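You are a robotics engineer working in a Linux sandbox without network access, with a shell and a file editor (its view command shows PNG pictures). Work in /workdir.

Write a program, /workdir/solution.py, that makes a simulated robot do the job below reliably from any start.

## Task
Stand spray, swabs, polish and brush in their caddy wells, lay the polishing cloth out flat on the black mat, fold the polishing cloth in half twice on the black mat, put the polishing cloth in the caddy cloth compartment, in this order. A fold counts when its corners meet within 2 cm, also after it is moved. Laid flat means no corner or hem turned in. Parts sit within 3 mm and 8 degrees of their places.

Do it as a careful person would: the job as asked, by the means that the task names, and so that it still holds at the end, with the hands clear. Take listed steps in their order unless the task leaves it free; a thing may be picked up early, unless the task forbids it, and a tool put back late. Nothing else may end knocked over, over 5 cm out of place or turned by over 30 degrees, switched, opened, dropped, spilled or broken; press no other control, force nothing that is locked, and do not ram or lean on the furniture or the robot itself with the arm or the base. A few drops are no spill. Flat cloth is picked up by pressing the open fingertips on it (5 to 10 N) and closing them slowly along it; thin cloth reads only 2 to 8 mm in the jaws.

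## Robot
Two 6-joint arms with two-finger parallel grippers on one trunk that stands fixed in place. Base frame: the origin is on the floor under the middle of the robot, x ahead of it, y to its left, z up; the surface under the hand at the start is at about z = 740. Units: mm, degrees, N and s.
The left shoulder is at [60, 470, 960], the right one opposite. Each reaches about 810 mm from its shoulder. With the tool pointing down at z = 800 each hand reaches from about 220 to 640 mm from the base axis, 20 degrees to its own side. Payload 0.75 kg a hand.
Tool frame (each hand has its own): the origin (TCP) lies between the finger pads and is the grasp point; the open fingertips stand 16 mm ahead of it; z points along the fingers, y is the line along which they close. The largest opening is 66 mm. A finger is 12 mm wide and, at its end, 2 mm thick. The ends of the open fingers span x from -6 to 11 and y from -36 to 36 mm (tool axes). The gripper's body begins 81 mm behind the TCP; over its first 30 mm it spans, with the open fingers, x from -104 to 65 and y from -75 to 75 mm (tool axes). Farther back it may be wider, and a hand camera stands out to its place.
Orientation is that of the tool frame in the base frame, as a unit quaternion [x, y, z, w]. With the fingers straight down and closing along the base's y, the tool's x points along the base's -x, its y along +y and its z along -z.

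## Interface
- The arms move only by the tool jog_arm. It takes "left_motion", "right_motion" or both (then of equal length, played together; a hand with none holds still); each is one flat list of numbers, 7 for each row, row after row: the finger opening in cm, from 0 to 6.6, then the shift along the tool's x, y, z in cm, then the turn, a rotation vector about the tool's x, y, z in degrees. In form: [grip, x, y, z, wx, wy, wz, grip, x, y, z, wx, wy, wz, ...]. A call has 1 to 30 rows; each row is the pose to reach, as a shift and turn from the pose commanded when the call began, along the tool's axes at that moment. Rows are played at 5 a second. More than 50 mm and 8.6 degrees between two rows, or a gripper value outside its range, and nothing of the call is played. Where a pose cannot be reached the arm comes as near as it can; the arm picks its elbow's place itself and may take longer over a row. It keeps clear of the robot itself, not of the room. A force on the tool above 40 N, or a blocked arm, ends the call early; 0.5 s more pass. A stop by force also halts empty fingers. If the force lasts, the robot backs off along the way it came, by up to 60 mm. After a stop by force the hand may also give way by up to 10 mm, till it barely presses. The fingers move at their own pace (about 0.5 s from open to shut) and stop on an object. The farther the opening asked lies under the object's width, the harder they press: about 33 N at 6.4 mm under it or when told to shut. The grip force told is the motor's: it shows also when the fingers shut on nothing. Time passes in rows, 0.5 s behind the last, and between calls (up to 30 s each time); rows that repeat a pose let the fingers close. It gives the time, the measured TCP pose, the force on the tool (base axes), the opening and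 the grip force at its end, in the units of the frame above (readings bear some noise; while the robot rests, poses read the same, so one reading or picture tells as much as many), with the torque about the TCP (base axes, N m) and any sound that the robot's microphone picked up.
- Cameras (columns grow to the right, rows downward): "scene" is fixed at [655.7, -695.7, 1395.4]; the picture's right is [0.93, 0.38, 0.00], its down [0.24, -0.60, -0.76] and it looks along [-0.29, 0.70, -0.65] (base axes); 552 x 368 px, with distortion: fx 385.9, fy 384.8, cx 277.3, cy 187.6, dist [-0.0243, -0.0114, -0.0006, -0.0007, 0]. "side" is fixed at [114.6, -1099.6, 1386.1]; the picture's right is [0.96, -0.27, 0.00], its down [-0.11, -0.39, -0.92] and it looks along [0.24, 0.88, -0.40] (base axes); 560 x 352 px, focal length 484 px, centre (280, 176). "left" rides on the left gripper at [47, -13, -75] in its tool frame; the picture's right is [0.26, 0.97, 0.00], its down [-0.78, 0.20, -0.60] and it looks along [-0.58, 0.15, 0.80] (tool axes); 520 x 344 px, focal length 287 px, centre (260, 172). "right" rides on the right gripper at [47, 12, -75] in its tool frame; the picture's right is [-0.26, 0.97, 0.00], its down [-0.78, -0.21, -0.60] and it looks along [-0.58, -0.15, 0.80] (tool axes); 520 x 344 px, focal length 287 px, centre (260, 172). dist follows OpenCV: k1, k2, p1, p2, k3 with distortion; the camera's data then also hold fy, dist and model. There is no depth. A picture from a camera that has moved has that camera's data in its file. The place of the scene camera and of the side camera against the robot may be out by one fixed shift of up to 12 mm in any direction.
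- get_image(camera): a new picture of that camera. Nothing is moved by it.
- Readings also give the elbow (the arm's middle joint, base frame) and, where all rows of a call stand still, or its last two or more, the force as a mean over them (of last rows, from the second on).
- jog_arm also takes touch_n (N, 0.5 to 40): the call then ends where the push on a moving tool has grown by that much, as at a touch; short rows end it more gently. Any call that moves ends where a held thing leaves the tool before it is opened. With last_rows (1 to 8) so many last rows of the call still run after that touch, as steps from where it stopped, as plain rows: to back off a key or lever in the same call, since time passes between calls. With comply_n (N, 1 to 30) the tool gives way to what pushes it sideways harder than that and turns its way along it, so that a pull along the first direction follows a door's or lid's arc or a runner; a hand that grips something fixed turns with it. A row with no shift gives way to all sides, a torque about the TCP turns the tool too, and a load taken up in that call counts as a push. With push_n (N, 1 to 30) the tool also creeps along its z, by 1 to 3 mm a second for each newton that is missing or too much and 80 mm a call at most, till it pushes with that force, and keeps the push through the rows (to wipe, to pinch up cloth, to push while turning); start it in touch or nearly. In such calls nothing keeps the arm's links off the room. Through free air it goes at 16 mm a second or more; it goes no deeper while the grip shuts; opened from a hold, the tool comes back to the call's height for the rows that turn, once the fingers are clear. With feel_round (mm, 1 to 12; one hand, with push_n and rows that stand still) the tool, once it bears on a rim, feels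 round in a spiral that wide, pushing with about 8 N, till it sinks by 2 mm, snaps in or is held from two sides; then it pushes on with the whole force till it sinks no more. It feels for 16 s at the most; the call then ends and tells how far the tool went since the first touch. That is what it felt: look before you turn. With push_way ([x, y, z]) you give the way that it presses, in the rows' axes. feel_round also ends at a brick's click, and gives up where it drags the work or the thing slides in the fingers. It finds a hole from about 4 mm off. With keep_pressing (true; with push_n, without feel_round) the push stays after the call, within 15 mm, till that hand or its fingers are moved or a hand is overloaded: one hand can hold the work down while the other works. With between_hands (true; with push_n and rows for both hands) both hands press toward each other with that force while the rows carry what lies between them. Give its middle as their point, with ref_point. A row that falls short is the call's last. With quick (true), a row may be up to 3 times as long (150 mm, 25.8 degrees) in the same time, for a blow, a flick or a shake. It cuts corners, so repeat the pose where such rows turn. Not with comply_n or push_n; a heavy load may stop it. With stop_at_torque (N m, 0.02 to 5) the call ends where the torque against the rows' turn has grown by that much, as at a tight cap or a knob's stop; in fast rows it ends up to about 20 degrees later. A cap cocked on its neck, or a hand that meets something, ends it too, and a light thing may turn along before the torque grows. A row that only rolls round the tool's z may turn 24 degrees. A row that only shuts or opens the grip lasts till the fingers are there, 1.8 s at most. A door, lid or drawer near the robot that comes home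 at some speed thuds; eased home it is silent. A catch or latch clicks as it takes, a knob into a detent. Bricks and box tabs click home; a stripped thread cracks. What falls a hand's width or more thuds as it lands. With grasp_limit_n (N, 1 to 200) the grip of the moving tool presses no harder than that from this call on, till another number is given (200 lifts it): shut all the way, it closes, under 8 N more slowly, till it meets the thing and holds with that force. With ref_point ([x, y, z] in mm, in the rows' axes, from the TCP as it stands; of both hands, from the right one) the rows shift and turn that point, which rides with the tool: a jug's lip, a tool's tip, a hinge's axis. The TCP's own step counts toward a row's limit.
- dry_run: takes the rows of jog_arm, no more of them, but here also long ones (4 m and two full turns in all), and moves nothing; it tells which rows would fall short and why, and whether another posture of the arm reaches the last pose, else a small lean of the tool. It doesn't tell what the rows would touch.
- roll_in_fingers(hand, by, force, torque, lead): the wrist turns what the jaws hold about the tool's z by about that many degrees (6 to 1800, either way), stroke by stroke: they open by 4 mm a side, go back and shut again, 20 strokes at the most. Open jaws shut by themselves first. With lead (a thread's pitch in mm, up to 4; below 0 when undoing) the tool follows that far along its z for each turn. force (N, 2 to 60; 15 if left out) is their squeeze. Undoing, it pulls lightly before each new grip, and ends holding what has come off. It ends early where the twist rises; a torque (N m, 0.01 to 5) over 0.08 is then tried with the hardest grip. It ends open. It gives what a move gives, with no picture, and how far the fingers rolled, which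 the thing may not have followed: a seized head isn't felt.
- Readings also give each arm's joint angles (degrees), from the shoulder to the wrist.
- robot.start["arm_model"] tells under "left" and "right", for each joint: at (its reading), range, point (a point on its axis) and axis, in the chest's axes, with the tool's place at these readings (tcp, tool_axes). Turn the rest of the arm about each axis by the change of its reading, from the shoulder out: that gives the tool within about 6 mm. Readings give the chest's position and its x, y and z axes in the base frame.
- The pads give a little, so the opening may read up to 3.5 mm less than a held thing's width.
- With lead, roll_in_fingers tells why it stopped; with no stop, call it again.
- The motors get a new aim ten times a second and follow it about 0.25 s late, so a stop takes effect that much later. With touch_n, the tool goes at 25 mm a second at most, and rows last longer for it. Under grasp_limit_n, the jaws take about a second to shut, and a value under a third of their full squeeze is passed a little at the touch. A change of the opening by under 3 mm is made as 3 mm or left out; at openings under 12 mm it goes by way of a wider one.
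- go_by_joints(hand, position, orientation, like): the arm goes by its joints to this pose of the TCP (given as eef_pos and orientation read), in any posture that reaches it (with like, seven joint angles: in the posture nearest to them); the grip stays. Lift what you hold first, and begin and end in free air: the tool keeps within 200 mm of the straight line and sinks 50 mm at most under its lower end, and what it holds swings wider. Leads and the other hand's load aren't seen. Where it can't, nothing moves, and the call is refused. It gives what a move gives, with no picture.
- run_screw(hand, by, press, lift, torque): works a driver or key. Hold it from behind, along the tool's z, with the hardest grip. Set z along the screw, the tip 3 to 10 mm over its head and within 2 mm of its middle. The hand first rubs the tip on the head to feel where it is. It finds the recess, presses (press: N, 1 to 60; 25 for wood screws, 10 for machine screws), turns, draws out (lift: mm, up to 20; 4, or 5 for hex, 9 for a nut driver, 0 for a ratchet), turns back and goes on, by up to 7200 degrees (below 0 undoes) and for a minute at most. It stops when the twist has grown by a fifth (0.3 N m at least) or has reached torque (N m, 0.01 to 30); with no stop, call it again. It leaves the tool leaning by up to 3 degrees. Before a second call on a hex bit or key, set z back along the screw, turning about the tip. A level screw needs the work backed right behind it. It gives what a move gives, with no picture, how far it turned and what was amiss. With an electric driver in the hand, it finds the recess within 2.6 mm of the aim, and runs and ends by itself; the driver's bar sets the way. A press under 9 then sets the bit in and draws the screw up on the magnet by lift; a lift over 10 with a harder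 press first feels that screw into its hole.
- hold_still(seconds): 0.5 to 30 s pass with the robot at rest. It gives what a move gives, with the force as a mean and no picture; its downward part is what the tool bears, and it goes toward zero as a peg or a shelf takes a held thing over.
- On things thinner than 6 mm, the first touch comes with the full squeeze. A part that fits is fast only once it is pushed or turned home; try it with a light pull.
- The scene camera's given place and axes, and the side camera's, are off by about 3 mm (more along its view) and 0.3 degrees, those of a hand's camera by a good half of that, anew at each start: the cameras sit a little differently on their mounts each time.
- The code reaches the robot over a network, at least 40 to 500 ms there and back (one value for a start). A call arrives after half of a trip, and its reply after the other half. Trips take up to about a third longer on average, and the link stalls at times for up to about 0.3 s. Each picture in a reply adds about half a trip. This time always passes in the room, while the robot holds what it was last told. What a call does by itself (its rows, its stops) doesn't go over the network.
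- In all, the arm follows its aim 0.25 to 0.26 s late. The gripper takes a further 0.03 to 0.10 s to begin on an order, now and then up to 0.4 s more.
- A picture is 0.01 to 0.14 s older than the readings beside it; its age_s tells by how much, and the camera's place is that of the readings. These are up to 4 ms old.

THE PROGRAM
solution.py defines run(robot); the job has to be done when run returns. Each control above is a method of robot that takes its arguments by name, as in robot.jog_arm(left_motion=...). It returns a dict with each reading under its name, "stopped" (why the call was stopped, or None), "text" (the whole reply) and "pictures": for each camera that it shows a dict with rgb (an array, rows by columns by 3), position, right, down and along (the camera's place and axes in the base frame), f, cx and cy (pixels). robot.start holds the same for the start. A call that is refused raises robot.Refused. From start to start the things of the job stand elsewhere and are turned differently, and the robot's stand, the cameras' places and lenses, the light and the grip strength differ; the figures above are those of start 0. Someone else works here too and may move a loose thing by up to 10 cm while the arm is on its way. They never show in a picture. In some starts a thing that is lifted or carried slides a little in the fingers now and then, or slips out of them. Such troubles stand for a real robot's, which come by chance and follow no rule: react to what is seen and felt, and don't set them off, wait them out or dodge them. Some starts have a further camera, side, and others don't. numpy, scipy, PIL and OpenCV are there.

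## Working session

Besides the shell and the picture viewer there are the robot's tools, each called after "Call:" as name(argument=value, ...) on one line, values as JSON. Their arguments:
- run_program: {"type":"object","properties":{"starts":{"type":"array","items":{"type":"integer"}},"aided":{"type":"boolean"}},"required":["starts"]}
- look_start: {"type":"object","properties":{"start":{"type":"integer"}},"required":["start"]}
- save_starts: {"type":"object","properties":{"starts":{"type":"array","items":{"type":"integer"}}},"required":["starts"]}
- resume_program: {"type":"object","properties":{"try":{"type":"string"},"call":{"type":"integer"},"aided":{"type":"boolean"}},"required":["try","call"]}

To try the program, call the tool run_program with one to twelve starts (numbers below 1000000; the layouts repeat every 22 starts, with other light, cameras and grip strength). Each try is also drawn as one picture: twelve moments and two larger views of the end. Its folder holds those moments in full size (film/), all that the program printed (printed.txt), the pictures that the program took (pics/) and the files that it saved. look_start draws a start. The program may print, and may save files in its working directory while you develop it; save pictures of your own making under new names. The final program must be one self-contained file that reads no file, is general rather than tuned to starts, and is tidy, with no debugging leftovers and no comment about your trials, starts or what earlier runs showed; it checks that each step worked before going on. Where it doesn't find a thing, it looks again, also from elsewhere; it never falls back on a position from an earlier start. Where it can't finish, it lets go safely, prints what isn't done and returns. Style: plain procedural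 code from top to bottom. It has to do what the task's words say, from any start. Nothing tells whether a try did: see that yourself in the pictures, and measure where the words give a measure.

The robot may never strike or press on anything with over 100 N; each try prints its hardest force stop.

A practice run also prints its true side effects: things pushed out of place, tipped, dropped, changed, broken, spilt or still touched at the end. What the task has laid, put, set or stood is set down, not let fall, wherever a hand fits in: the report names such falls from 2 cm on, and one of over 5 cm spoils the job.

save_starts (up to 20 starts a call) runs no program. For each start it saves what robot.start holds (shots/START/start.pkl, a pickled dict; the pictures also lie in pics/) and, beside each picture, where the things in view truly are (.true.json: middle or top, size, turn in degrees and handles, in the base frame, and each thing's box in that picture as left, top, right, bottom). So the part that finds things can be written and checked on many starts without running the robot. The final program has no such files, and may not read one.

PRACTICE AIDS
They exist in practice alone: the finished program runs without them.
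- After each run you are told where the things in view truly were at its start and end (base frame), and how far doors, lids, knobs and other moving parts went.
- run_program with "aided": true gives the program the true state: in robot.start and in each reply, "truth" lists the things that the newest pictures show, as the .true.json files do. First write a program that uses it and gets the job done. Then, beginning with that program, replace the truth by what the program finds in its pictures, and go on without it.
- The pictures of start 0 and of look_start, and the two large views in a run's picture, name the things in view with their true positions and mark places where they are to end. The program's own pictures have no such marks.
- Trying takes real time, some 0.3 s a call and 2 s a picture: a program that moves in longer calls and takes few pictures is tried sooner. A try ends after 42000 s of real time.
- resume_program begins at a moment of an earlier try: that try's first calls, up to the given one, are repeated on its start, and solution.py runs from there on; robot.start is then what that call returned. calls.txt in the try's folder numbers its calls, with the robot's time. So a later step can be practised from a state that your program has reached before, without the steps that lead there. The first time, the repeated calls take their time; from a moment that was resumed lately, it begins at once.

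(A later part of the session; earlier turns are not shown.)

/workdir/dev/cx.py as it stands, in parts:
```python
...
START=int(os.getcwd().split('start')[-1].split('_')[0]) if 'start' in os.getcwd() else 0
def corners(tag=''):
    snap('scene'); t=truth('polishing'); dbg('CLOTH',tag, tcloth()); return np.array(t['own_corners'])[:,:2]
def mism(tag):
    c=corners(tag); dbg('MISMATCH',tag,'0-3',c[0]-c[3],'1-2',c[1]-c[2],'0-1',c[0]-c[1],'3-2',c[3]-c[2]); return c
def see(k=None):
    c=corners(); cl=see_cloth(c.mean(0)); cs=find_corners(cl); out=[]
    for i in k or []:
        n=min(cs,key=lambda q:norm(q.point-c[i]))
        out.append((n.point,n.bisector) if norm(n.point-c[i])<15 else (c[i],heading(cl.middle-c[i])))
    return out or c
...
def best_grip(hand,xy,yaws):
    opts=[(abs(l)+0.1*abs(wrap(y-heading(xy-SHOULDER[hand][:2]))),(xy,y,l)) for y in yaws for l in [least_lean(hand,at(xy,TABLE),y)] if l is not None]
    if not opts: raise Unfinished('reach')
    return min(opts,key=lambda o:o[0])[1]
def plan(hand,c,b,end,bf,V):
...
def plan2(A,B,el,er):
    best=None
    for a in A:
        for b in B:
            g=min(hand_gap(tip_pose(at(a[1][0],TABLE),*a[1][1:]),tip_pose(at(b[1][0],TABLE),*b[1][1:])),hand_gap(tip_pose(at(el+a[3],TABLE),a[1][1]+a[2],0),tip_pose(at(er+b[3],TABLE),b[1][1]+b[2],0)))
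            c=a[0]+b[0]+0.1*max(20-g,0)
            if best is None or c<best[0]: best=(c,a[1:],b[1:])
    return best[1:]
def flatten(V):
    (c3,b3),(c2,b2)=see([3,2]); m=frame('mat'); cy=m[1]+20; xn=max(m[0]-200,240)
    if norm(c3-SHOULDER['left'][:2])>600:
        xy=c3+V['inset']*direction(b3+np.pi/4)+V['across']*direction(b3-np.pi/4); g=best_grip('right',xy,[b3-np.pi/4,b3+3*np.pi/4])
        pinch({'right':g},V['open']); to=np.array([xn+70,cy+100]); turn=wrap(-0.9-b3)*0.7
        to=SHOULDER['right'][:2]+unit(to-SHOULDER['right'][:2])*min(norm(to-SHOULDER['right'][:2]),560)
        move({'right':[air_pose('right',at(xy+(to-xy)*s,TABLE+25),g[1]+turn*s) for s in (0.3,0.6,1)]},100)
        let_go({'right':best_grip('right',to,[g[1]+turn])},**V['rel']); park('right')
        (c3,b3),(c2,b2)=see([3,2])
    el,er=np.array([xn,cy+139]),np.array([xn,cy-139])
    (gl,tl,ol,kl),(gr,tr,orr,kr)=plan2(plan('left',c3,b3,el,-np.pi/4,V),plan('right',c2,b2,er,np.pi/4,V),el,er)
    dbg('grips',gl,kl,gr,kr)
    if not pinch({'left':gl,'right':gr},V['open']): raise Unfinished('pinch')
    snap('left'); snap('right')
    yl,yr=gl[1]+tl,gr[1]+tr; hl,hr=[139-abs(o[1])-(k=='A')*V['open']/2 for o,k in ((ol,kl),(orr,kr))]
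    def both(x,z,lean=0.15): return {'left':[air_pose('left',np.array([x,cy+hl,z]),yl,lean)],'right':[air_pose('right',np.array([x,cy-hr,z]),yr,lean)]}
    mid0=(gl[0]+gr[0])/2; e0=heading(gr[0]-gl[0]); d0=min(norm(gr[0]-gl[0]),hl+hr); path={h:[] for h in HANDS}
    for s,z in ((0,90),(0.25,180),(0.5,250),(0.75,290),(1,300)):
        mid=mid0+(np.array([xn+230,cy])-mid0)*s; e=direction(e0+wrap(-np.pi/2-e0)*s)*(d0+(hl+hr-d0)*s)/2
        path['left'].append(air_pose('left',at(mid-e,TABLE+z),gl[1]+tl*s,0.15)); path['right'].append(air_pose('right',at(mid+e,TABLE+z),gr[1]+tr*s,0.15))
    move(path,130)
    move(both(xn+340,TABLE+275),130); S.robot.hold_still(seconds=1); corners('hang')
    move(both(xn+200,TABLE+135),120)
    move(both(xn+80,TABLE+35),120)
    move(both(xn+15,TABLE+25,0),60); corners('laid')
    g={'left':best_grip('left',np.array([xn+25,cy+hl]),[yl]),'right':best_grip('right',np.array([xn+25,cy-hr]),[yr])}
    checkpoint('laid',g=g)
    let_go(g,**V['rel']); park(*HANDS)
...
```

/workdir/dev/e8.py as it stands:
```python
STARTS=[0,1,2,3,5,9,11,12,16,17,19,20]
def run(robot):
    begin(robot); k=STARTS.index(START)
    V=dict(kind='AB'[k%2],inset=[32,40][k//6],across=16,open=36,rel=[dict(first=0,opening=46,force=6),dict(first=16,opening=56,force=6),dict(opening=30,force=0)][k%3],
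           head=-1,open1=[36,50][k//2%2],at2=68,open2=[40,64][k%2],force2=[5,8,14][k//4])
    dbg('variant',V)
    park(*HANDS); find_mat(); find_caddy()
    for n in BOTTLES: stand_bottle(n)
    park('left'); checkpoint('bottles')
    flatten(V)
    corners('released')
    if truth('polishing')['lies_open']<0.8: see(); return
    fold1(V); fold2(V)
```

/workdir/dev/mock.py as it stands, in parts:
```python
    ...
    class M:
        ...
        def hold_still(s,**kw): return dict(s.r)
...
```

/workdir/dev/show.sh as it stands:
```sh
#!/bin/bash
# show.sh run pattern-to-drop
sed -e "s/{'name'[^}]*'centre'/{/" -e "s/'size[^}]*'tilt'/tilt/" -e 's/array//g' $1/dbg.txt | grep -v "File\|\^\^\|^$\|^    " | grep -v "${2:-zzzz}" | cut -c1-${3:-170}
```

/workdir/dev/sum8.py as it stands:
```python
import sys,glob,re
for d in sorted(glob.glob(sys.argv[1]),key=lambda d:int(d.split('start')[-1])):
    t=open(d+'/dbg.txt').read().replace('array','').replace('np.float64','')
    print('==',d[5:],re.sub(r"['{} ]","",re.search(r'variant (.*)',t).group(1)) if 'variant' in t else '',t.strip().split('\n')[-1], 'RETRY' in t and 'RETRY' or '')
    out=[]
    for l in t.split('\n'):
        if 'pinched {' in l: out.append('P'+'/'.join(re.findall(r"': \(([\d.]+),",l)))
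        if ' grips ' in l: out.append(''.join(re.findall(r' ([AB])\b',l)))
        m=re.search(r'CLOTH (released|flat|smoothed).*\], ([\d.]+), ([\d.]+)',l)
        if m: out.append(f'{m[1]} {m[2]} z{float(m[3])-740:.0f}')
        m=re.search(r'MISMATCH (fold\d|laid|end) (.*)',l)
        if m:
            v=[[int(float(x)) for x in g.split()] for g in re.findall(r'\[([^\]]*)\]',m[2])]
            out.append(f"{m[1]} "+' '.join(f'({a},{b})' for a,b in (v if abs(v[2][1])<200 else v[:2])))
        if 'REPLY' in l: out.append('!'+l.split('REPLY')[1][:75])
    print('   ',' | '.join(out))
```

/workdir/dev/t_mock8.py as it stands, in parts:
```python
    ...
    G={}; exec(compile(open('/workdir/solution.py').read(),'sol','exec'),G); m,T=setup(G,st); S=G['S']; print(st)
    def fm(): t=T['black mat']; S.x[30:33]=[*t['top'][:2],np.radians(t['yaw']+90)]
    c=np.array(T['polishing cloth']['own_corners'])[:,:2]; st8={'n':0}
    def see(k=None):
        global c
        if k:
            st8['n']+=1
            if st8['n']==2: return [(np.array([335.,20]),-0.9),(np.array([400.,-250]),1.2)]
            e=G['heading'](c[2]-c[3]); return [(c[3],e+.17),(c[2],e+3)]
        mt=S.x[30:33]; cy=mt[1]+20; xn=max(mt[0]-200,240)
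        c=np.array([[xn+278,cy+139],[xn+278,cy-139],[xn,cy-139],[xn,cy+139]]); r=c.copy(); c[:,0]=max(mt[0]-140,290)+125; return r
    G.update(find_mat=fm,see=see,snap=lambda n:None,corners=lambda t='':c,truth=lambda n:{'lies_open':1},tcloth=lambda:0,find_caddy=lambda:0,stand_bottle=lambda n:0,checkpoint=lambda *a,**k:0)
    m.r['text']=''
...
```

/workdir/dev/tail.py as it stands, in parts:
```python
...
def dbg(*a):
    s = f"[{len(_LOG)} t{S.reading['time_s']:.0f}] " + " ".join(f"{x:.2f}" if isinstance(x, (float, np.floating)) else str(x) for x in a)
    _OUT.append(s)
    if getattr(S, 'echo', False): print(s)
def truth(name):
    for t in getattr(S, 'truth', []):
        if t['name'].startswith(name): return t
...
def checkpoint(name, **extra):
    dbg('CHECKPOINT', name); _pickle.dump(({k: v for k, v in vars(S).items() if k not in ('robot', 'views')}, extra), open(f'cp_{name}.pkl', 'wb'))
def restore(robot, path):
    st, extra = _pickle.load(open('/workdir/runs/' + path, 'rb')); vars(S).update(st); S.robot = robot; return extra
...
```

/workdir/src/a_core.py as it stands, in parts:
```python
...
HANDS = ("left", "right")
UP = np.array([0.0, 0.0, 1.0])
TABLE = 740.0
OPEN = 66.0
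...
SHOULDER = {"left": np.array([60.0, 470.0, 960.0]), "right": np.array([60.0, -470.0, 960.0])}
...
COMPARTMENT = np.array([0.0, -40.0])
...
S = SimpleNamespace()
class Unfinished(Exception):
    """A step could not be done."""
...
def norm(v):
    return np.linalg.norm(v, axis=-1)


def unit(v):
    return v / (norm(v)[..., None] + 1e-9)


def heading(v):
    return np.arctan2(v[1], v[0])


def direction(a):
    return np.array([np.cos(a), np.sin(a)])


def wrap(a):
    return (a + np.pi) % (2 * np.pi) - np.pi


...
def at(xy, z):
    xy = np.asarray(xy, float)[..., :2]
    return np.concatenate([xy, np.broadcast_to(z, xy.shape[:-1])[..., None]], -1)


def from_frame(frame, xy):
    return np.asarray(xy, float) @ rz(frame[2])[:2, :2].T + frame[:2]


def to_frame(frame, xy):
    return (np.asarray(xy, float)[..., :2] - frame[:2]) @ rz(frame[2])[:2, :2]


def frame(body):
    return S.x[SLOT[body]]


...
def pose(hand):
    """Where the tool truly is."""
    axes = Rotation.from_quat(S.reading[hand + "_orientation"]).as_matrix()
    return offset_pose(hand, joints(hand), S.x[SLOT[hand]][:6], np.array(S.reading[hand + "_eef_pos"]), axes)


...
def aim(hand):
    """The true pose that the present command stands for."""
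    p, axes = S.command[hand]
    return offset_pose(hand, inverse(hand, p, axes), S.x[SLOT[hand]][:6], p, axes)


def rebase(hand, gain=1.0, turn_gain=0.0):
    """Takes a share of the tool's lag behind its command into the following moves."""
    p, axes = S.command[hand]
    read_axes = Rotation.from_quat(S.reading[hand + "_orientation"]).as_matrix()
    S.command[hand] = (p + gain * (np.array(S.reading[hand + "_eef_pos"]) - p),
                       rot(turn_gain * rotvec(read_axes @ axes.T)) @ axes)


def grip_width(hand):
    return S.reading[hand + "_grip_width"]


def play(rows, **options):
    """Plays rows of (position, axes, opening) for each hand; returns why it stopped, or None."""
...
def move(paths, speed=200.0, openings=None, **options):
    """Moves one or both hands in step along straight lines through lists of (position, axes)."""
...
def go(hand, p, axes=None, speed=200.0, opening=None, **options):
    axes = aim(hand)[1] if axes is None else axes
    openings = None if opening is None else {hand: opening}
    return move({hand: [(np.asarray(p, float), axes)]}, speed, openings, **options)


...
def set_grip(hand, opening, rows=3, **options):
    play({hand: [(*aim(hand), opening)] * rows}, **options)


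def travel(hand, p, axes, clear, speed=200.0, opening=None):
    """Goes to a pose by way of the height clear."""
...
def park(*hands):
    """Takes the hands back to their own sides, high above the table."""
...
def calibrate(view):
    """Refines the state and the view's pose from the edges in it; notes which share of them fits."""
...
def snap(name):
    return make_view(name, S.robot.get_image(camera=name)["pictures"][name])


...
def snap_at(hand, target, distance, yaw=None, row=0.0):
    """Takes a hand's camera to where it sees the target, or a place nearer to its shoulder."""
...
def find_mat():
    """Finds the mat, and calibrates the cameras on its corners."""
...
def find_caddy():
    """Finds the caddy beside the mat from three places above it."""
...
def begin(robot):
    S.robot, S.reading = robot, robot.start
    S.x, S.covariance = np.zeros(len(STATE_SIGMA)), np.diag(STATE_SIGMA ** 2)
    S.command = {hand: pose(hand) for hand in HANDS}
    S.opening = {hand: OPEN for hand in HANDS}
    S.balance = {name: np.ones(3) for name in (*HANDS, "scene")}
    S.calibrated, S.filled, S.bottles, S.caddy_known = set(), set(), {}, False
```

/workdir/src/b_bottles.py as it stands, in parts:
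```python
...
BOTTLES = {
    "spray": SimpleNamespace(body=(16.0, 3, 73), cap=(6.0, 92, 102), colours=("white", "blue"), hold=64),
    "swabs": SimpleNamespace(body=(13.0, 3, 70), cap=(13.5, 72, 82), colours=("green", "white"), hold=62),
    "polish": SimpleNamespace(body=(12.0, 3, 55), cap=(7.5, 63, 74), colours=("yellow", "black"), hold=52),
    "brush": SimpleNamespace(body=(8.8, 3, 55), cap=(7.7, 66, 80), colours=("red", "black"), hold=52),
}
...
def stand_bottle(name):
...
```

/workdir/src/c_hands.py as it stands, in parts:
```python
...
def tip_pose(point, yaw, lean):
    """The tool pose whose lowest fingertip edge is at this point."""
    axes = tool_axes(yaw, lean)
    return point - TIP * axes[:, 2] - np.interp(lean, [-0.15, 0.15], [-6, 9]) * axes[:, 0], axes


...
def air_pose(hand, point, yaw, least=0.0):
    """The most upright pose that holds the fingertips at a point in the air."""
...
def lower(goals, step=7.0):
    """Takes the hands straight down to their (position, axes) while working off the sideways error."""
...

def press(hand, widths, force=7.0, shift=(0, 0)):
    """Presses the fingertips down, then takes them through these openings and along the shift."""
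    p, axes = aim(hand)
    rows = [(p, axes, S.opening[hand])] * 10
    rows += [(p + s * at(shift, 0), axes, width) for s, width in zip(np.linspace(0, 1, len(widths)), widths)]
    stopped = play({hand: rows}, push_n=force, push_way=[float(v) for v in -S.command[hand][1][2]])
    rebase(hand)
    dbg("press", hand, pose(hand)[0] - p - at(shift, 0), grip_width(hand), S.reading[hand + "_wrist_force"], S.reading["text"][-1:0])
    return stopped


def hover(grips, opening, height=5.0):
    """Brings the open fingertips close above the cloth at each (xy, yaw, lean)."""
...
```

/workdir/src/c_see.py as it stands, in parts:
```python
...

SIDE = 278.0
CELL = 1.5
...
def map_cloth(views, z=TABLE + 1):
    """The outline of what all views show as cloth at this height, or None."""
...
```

View /workdir/view/m.png

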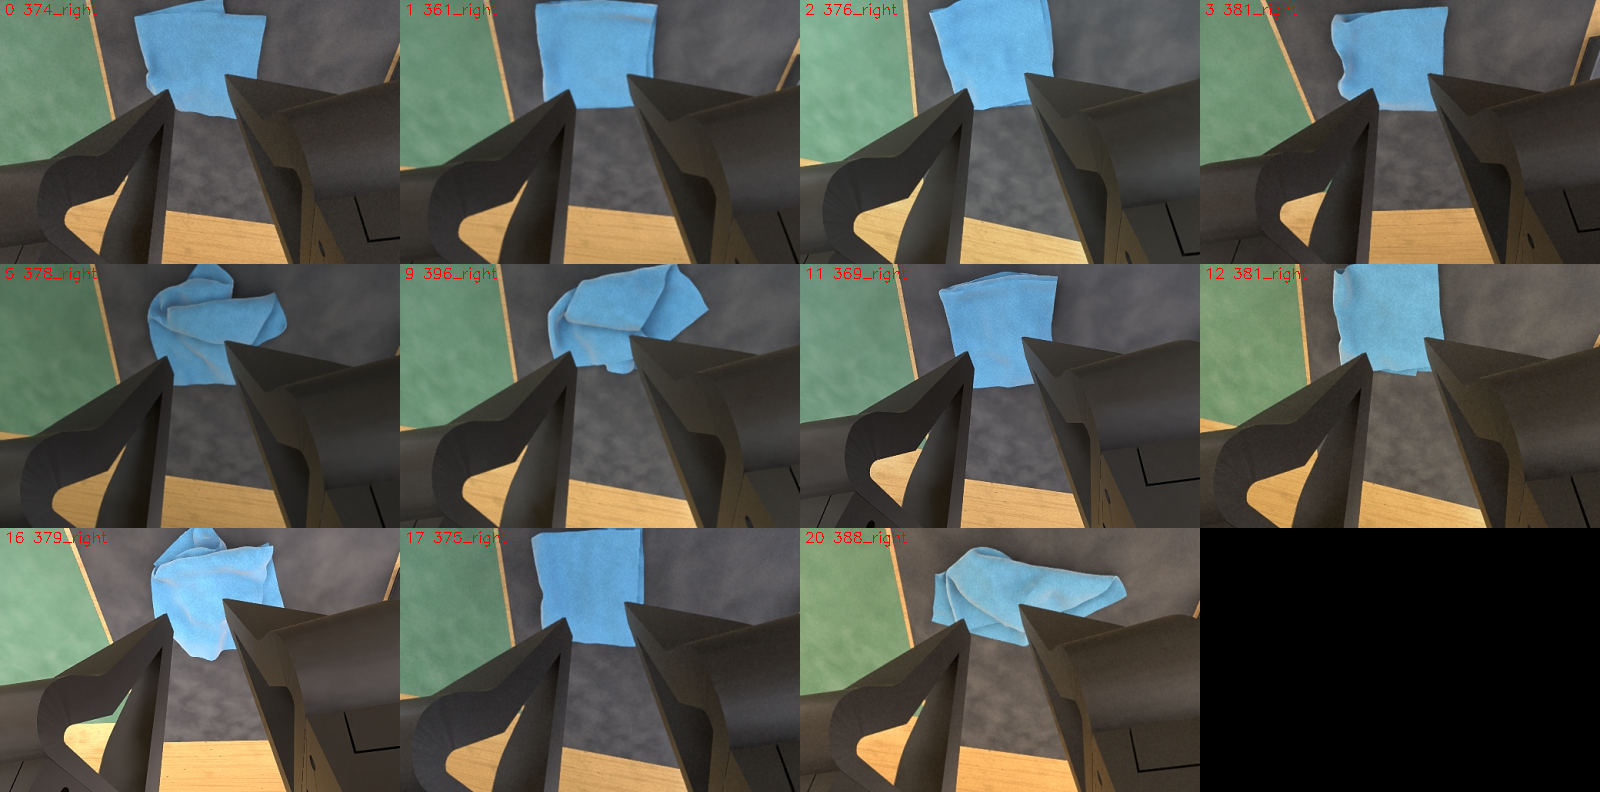

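```bash
cd /workdir
cat > dev/e9t.py <<'E'
def run(robot):
    begin(robot); park(*HANDS); find_mat()
    g={'left':(np.array([300.,-10]),0.0,0.0),'right':(np.array([300.,-250]),0.0,0.0)}
    hover(g,0)
    for f in (3,7):
        rows={h:[(*aim(h),0)]*10+[(aim(h)[0]+[s,0,0],aim(h)[1],0) for s in np.linspace(0,30,10)] for h in HANDS}
        p0={h:pose(h)[0] for h in HANDS}
        play(rows,push_n=f); dbg(S.reading['text']); dbg([pose(h)[0]-p0[h] for h in HANDS])
        play({h:[(*aim(h),0)]*3 for h in HANDS}); dbg('still',[(pose(h)[0]-p0[h],S.reading[h+'_wrist_force']) for h in HANDS])
        for k in range(4):
            move({h:[(aim(h)[0]+5*UP,aim(h)[1])] for h in HANDS}); dbg('up',[(pose(h)[0]-p0[h],S.reading[h+'_wrist_force']) for h in HANDS])
        lower({h:(at(pose(h)[0],p0[h][2]),aim(h)[1]) for h in HANDS})
E
dev/build.sh src/a_core.py src/c_see.py src/c_hands.py dev/e9t.py
```

```text
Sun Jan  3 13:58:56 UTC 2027
```

Call:
run_program(starts=[0], aided=true)

```text
start 0: the program ran to its end; ended at 64 s after 39 calls; force stops 0; side effects: none; picture: runs/014_start0/film.png
truly, at the start (base frame, mm): spray bottle middle [293.0, 143.0, 791.0], turned 93.0 degrees; swab tube middle [340.0, 249.0, 781.0], turned -36.0 degrees; polish bottle middle [308.0, 427.0, 777.0], turned 44.0 degrees; lens brush middle [363.0, 410.0, 780.0], turned -122.0 degrees; polishing cloth middle [544.0, -66.0, 756.0], its own corners [[564.0, 45.0, 741.0], [556.0, -48.0, 741.0], [621.0, -171.0, 745.0], [433.0, -35.0, 741.0]], 31% lying open; black mat top [479.0, -76.0, 740.0], turned -93.0 degrees; caddy cloth compartment top [495.0, 229.0, 744.0], turned -93.0 degrees; disc care caddy middle [497.0, 269.0, 753.0], turned -93.0 degrees
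truly, at the end (base frame, mm): spray bottle middle [293.0, 143.0, 791.0], turned 93.0 degrees; swab tube middle [340.0, 249.0, 781.0], turned -36.0 degrees; polish bottle middle [308.0, 427.0, 777.0], turned 44.0 degrees; lens brush middle [363.0, 410.0, 780.0], turned -122.0 degrees; polishing cloth middle [544.0, -66.0, 756.0], its own corners [[564.0, 45.0, 741.0], [556.0, -48.0, 741.0], [621.0, -171.0, 745.0], [433.0, -35.0, 741.0]], 31% lying open; black mat top [479.0, -76.0, 740.0], turned -93.0 degrees; caddy cloth compartment top [495.0, 229.0, 744.0], turned -93.0 degrees; disc care caddy middle [497.0, 269.0, 753.0], turned -93.0 degrees
```

```bash
cd /workdir && dev/show.sh runs/014_start0 'joint\|elbow\|chest\|orient\|torque\|finger_f\|eef' 220 | head -50
```

```text
[25 t45] time_s: 45.1
left_wrist_force: [-10.5, 12.7, 5.5]
left_grip_width: 0.0
right_wrist_force: [-9.2, -5.3, 8.6]
right_grip_width: 0.0
[25 t45] [([17.1, -8. , -3.2]), ([25.5,  1.4, -3.9])]
[26 t47] still [(([18. , -8. , -3.3]), [-9.2, 11.8, 5.3]), (([25.5,  1.5, -3.9]), [-8.7, -3.9, 8.3])]
[27 t48] up [(([28.8, -0.9, -3.2]), [-6.2, 11.8, 1.4]), (([26.9,  0.6, -3.1]), [-3.4, -1.5, -1.6])]
[28 t49] up [(([28.3,  0.2, -2.2]), [-5.5, 9.2, -0.4]), (([25.6, -0.5, -1.7]), [-0.5, 0.0, -5.5])]
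[29 t50] up [(([27.5,  1.6, -2.3]), [-2.4, 4.0, -2.4]), (([25.6, -0.7,  3. ]), [0.0, 1.2, -5.9])]
[30 t51] up [(([26.6,  2.9, -1.3]), [0.9, -2.4, -5.3]), (([26.4, -0.5,  8.3]), [0.7, 1.8, -6.0])]
[33 t58] time_s: 57.5
left_wrist_force: [-12.4, 14.5, 8.1]
left_grip_width: 0.0
right_wrist_force: [-6.2, -3.1, 2.2]
right_grip_width: 0.0
[33 t58] [([ 12.6, -10. ,  -2.7]), ([25. , -2.3, -5.1])]
[34 t59] still [(([ 13.9, -10.4,  -2.6]), [-14.0, 15.6, 8.2]), (([25.1, -2.3, -5.1]), [-5.7, -3.2, 2.6])]
[35 t60] up [(([ 13.9, -10.3,  -2.5]), [-10.2, 8.6, 3.6]), (([23.4, -4.4, -4.9]), [-2.2, -1.3, -2.2])]
[36 t61] up [(([27.6, -1.1, -2.3]), [-1.8, 2.9, -1.4]), (([22.9, -4.7, -2.6]), [-0.7, 0.7, -4.4])]
[37 t62] up [(([26.9, -0.5, -2.4]), [-0.2, -1.6, -1.5]), (([23.1, -5.1,  2.6]), [-0.9, 0.7, -6.2])]
[38 t63] up [(([26.3,  1.1, -2.3]), [2.5, -5.0, -3.8]), (([22.8, -5. ,  6.9]), [-0.3, 0.4, -5.5])]
real 93
```

```bash
cd /workdir && sed -i 's/^SIDE = 278.0/SIDE = 300.0/' src/c_see.py && python3 - <<'E'
s=open('/workdir/src/c_hands.py').read()
i=s.index('def press(')
s=s[:i]+'''def press(hand, widths=(), force=7.0):
    """Presses the fingertips down, then takes them through these openings."""
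    p, axes = aim(hand)
    return play({hand: [(p, axes, width) for width in [S.opening[hand]] * 10 + list(widths)]},
                push_n=force, push_way=[float(v) for v in -S.command[hand][1][2]])


def hover(grips, opening, height=5.0):
    """Brings the open fingertips close above the cloth at each (xy, yaw, lean)."""
    goals = {hand: tip_pose(at(xy, TABLE + height), yaw, lean) for hand, (xy, yaw, lean) in grips.items()}
    move({hand: [(at(aim(hand)[0], max(aim(hand)[0][2], TABLE + 130)), aim(hand)[1]),
                 air_pose(hand, at(grips[hand][0], TABLE + 115), grips[hand][1]), (p + 35 * UP, axes)]
          for hand, (p, axes) in goals.items()}, openings={hand: opening for hand in grips})
    lower(goals)
    return goals


def rise(goals, height, speed=40.0):
    """Lifts pressing hands off the table, to this height above their (position, axes)."""
    move({hand: [(aim(hand)[0] + height * UP, aim(hand)[1])] for hand in goals}, speed)
    for hand in goals:
        rebase(hand, 0.8, 0.3)
    move({hand: [(p + height * UP, axes)] for hand, (p, axes) in goals.items()}, speed)


def shut_on_cloth(hand, force):
    for _ in range(3):
        S.opening[hand] = grip_width(hand)
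        stopped = press(hand, [*np.arange(grip_width(hand) - 4.5, 3, -4.5), 0, 0], force)
        dbg("shut", hand, grip_width(hand), stopped)
        if not stopped and grip_width(hand) < 5:
            break
        if not stopped:
            set_grip(hand, 20, 2)


def pinch(grips, opening=36.0, force=7.0, height=5.0):
    """Presses the open fingertips on the cloth at each (xy, yaw, lean) and closes them along it."""
    goals = hover(grips, opening, height)
    for hand in grips:
        shut_on_cloth(hand, force)
    rise(goals, 28)
    dbg("pinched", {hand: (grip_width(hand), pose(hand)[0] - goals[hand][0]) for hand in grips})
    return all(grip_width(hand) > 0.7 for hand in grips)


def drag(grips, shifts, force=5.0):
    """Presses the shut fingertips on the cloth at each (xy, yaw, lean) and draws it along the table."""
    goals = hover(grips, 0.0)
    for hand in grips:
        press(hand, force=force)
    goals = {hand: (p + at(shifts[hand], 0), axes) for hand, (p, axes) in goals.items()}
    move({hand: [(aim(hand)[0] + at(shifts[hand], 0), aim(hand)[1])] for hand in grips}, 30)
    rise(goals, 28, 20)


def let_go(grips, first=0.0, opening=44.0, force=6.0, height=4.0):
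    """Sets the fingertips down at each (xy, yaw, lean), spreads the pinched cloth, and lifts them."""
    goals = {hand: tip_pose(at(xy, TABLE + height), yaw, lean) for hand, (xy, yaw, lean) in grips.items()}
    lower(goals)
    for hand in grips:
        if first:
            set_grip(hand, first, 2)
        if force:
            press(hand, np.linspace(max(first, 12), opening, 8), force)
        else:
            set_grip(hand, opening)
    rise(goals, 50, 80)
'''
open('/workdir/src/c_hands.py','w').write(s)
s=open('/workdir/dev/cx.py').read()
s=s[:s.index('def flatten')]+'''def M(x,y): return from_frame(frame('mat'),(x,y))
def near_x(): return max(-205,242-frame('mat')[0])
def flatten(V):
    (c3,b3),(c2,b2)=see([3,2]); a=frame('mat')[2]; cy=8; xn=near_x()+25
    if norm(c3-SHOULDER['left'][:2])>600:
        xy=c3+V['inset']*direction(b3+np.pi/4)+V['across']*direction(b3-np.pi/4); g=best_grip('right',xy,[b3-np.pi/4,b3+3*np.pi/4])
        pinch({'right':g},V['open']); to=M(xn+50,cy+115); turn=wrap(-0.9-b3)*0.7
        to=SHOULDER['right'][:2]+unit(to-SHOULDER['right'][:2])*min(norm(to-SHOULDER['right'][:2]),560)
        move({'right':[air_pose('right',at(xy+(to-xy)*s,TABLE+25),g[1]+turn*s) for s in (0.3,0.6,1)]},100)
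        let_go({'right':best_grip('right',to,[g[1]+turn])},**V['rel']); park('right')
        (c3,b3),(c2,b2)=see([3,2])
    el,er=M(xn,cy+150),M(xn,cy-150)
    (gl,tl,ol,kl),(gr,tr,orr,kr)=plan2(plan('left',c3,b3,el,a-np.pi/4,V),plan('right',c2,b2,er,a+np.pi/4,V),el,er)
    dbg('grips',gl,kl,gr,kr)
    if not pinch({'left':gl,'right':gr},V['open']): raise Unfinished('pinch')
    yl,yr=gl[1]+tl,gr[1]+tr; hl,hr=[150-abs(to_frame(np.r_[0,0,a],o)[1])-(k=='A')*V['open']/2-2 for o,k in ((ol,kl),(orr,kr))]
    def both(x,z,lean=0.15): return {'left':[air_pose('left',at(M(x,cy+hl),TABLE+z),yl,lean)],'right':[air_pose('right',at(M(x,cy-hr),TABLE+z),yr,lean)]}
    mid0=(gl[0]+gr[0])/2; e0=heading(gr[0]-gl[0]); d0=min(norm(gr[0]-gl[0]),hl+hr); path={h:[] for h in HANDS}
    for s,z in ((0,90),(0.25,180),(0.5,250),(0.75,290),(1,310)):
        mid=mid0+(M(xn+210,cy)-mid0)*s; e=direction(e0+wrap(a-np.pi/2-e0)*s)*(d0+(hl+hr-8-d0)*s)/2
        path['left'].append(air_pose('left',at(mid-e,TABLE+z),gl[1]+tl*s,0.15)); path['right'].append(air_pose('right',at(mid+e,TABLE+z),gr[1]+tr*s,0.15))
    move(path,130)
    for h in HANDS: rebase(h,0.6,0.3)
    move(both(xn+340,290),130); S.robot.hold_still(seconds=1); corners('hang'); dbg('span',norm(pose('left')[0]-pose('right')[0]),hl+hr)
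    for x,z in ((200,145),(80,35)):
        for h in HANDS: rebase(h,0.5,0.3)
        move(both(xn+x,z),120)
    move(both(xn+15,25,0),60); corners('laid')
    g={'left':best_grip('left',M(xn+25,cy+hl),[yl]),'right':best_grip('right',M(xn+25,cy-hr),[yr])}
    let_go(g,**V['rel']); park(*HANDS)
def smooth(V):
    c=see(); u=direction(frame('mat')[2]); e=unit(c[0]-c[1]); u=np.array([e[1],-e[0]]); mid=(c[0]+c[1])/2-(300+V['pull'])*u
    t={'left':mid+151*e,'right':mid-151*e}; k={'left':3,'right':2}; a=heading(u)
    g={h:best_grip(h,c[k[h]]+V['tip']*(u-s*e),[a,a+0.3,a-0.3]) for h,s in (('left',1),('right',-1))}
    dbg('drag',{h:t[h]-c[k[h]] for h in HANDS})
    drag(g,{h:t[h]-c[k[h]] for h in HANDS},V['dragf']); park(*HANDS); corners('smoothed')
def fold1(V):
    c=see(); checkpoint('flat')
    u=unit(c[0]+c[1]-c[2]-c[3]); v=np.array([-u[1],u[0]]); a=heading(u); am=frame('mat')[2]
    src={'left':(c[0]+c[3])/2-V['in1']*v,'right':(c[1]+c[2])/2+V['in1']*v}
    g={h:best_grip(h,src[h],[a+s*np.pi/2]) for h,s in (('left',1),('right',-1))}
    if not pinch(g,V['open1']): raise Unfinished('pinch')
    corners('pinched1')
    half=norm(src['left']-src['right'])/2+V['taut']/2; mid=(src['left']+src['right'])/2; cy=0; xs=near_x()+35
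    yaw={'left':np.pi/2,'right':-np.pi/2}
    def both(xy,z,a=am,lean=0.1): return {h:[air_pose(h,at(xy+s*half*direction(a+np.pi/2),TABLE+z),yaw[h]+a,lean)] for h,s in (('left',1),('right',-1))}
    move(both(mid,170,a),80)
    for h in HANDS: rebase(h,0.6,0.3)
    move(both(M(xs+200,cy),160),80); S.robot.hold_still(seconds=1); mism('hang'); dbg('span',norm(pose('left')[0]-pose('right')[0]),2*half)
    move(both(M(xs+60,cy),25),80); move(both(M(xs,cy),18,am,0),50)
    g={h:best_grip(h,M(xs,cy+s*half),[yaw[h]+am]) for h,s in (('left',1),('right',-1))}
    let_go(g,opening=24,force=0,height=5); park(*HANDS); c=mism('fold1')
    for h,k in (('left',0),('right',1)):
        set_grip(h,OPEN); look_at(h,c[k],200,am); look_at(h,c[k],200,am+(0.9 if h=='right' else -0.9)); look_at(h,c.mean(0)-[70,0],380,None); park(h)
    checkpoint('fold1')
def look_at(h,xy,d,yaw,row=0.25): return calibrate(snap_at(h,at(xy,TABLE),d,yaw,row))
def fold2(V):
    c=corners(); l,r=(c[0]+c[3])/2,(c[1]+c[2])/2; w=unit(l-r); u=np.array([w[1],-w[0]]); xy=(l+r)/2-(147-V['at2'])*u; am=frame('mat')[2]
    g=best_grip('right',xy,[heading(u)]); ok=pinch({'right':g},V['open2'],V['force2'],7); corners('pinched2')
    if not ok: raise Unfinished('pinch2')
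    go('right',*air_pose('right',at(xy,TABLE+185),g[1]),speed=70); S.robot.hold_still(seconds=1); mism('hang')
    end=np.array([max(300,frame('mat')[0]-195),min(0,frame('mat')[1]+105)-(75-V['at2'])]); u=direction(am); yaw=am+np.pi/2
    go('right',*air_pose('right',at(end+190*u,TABLE+185),yaw),speed=70); rebase('right',0.6,0.3); S.robot.hold_still(seconds=1)
    move({'right':[air_pose('right',at(end+180*u,TABLE+150),yaw),air_pose('right',at(end+50*u,TABLE+30),yaw),air_pose('right',at(end,TABLE+22),yaw)]},70)
    let_go({'right':best_grip('right',end,[yaw])},opening=24,force=0,height=9)
    park('right'); c=mism('fold2'); checkpoint('fold2',end=end)
    return end+[0,75-V['at2']]
def carry(V,end):
    am=frame('mat')[2]; u=direction(am); v=direction(am+np.pi/2); set_grip('right',OPEN)
    views=[look_at('right',end+75*u,300,None),look_at('right',end+150*u+75*v,190,am+0.5)]; park('right')
    views+=[look_at('left',end+75*u,300,None),look_at('left',end+150*u+75*v,190,am-0.9)]
    travel('left',*tip_pose(at(end+165*v,TABLE+60),am-np.pi/2,0.45),TABLE+170); snap('left')
    cl=map_cloth(views,TABLE+6); e=to_frame(np.r_[end,am],cl.edge); ym=(e[:,1].min()+e[:,1].max())/2; sx=e[abs(e[:,1]-ym)<15,0].min(); dbg('spine',sx,ym,e.min(0),e.max(0))
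    off,opening,along,force=V['carry']; xy=end+(sx+off)*u+ym*v
    g=best_grip('left',xy,[am if along else am-np.pi/2])
    if force: ok=pinch({'left':g},opening,force,10)
    else:
        goals=hover({'left':g},opening,6); play({'left':[(*aim('left'),w) for w in [*np.arange(opening,3,-6),0,0]]}); rise(goals,28); dbg('pinched',{'left':(grip_width('left'),0)}); ok=grip_width('left')>0.7
    mism('pinched3')
    if not ok: raise Unfinished('pinch3')
    ac=frame('caddy')[2]; yaw=g[1]+ac-am
    def C(x,z): return air_pose('left',at(from_frame(frame('caddy'),COMPARTMENT+[x,0]),TABLE+z),yaw)
    go('left',*air_pose('left',at(xy,TABLE+205),g[1]),speed=70); rebase('left',0.6,0.3); mism('hang')
    go('left',*C(85,205),speed=90); rebase('left',0.6,0.3); S.robot.hold_still(seconds=1)
    move({'left':[C(80,140),C(-25,45),C(-66,36)]},60); lower({'left':C(-66,22)}); set_grip('left',22); go('left',*C(-66,90),speed=60); set_grip('left',OPEN)
    look_at('left',from_frame(frame('caddy'),COMPARTMENT),260,ac); park('left'); mism('end')
'''
open('/workdir/dev/cx.py','w').write(s)
E
cat > dev/e9.py <<'E'
STARTS=[0,1,2,3,5,9,11,12,16,17,19,20]
def run(robot):
    begin(robot); k=STARTS.index(START)
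    V=dict(pull=[5,20][k%2],tip=[10,15][k//6],dragf=[3,6][k//2%2],in1=[20,36][k//3%2],open1=[30,40][k%2],taut=[-6,4][k//2%2],at2=[35,55,75][k%3],open2=[52,64][k//3%2],force2=5,
           carry=[(12,44,0,4),(12,44,0,0),(22,64,0,4),(10,50,1,5)][k%4])
    dbg('variant',V); V.update(kind='B',inset=32,across=18,open=36,rel=dict(first=16,opening=56,force=6))
    park(*HANDS); find_mat(); find_caddy()
    for n in BOTTLES: stand_bottle(n)
    park('left'); checkpoint('bottles')
    flatten(V)
    corners('released')
    if truth('polishing')['lies_open']<0.75: see(); return
    smooth(V); fold1(V); carry(V,fold2(V))
E
python3 - <<'E'
s=open('/workdir/dev/t_mock8.py').read()
s=s.replace("cy=mt[1]+20; xn=max(mt[0]-200,240)","cy=mt[1]+8; xn=max(mt[0]-205,242)+10").replace("278","300").replace("139","150").replace("max(mt[0]-140,290)+125","xn+170")
s=s.replace("G.update(","G.update(look_at=lambda h,xy,d,yaw,row=.25:G['snap_at'](h,G['at'](xy,740),d,yaw,row),map_cloth=lambda v,z:G['SimpleNamespace'](edge=G['table_grid'](np.array([max(300,S.x[30]-195)+70,min(0,S.x[31]+105)]),(75,75),5).reshape(-1,2)),")
s=s.replace("np.radians(t['yaw']+90)]","np.radians(t['yaw']+90)]; S.x[33:36]=[*G['from_frame'](S.x[30:33],(0,345)),S.x[32]]").replace("{'lies_open':1}","{'lies_open':1}")
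open('/workdir/dev/t_mock8.py','w').write(s)
E
dev/build.sh src/a_core.py src/b_bottles.py src/c_see.py src/c_hands.py dev/cx.py dev/e9.py && python3 dev/t_mock8.py 2>&1 | grep -v "0.0))" | cut -c1-150 | head -40
```

```text
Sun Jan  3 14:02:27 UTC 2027
0
1
2
  call 119 ['left d600.0 q[-60  40  20 -20 100   0]'] [1275, 1247, 537, 255, 227, 203]
3
  call 117 ['left d600.0 q[-60  40  20 -20 100   0]'] [1275, 1247, 537, 255, 227, 203]
5
9
11
12
16
17
19
  call 116 ['right d600.0 q[ 40  40  20 -20  80  20]'] [1275, 1246, 537, 255, 227, 203]
20
```

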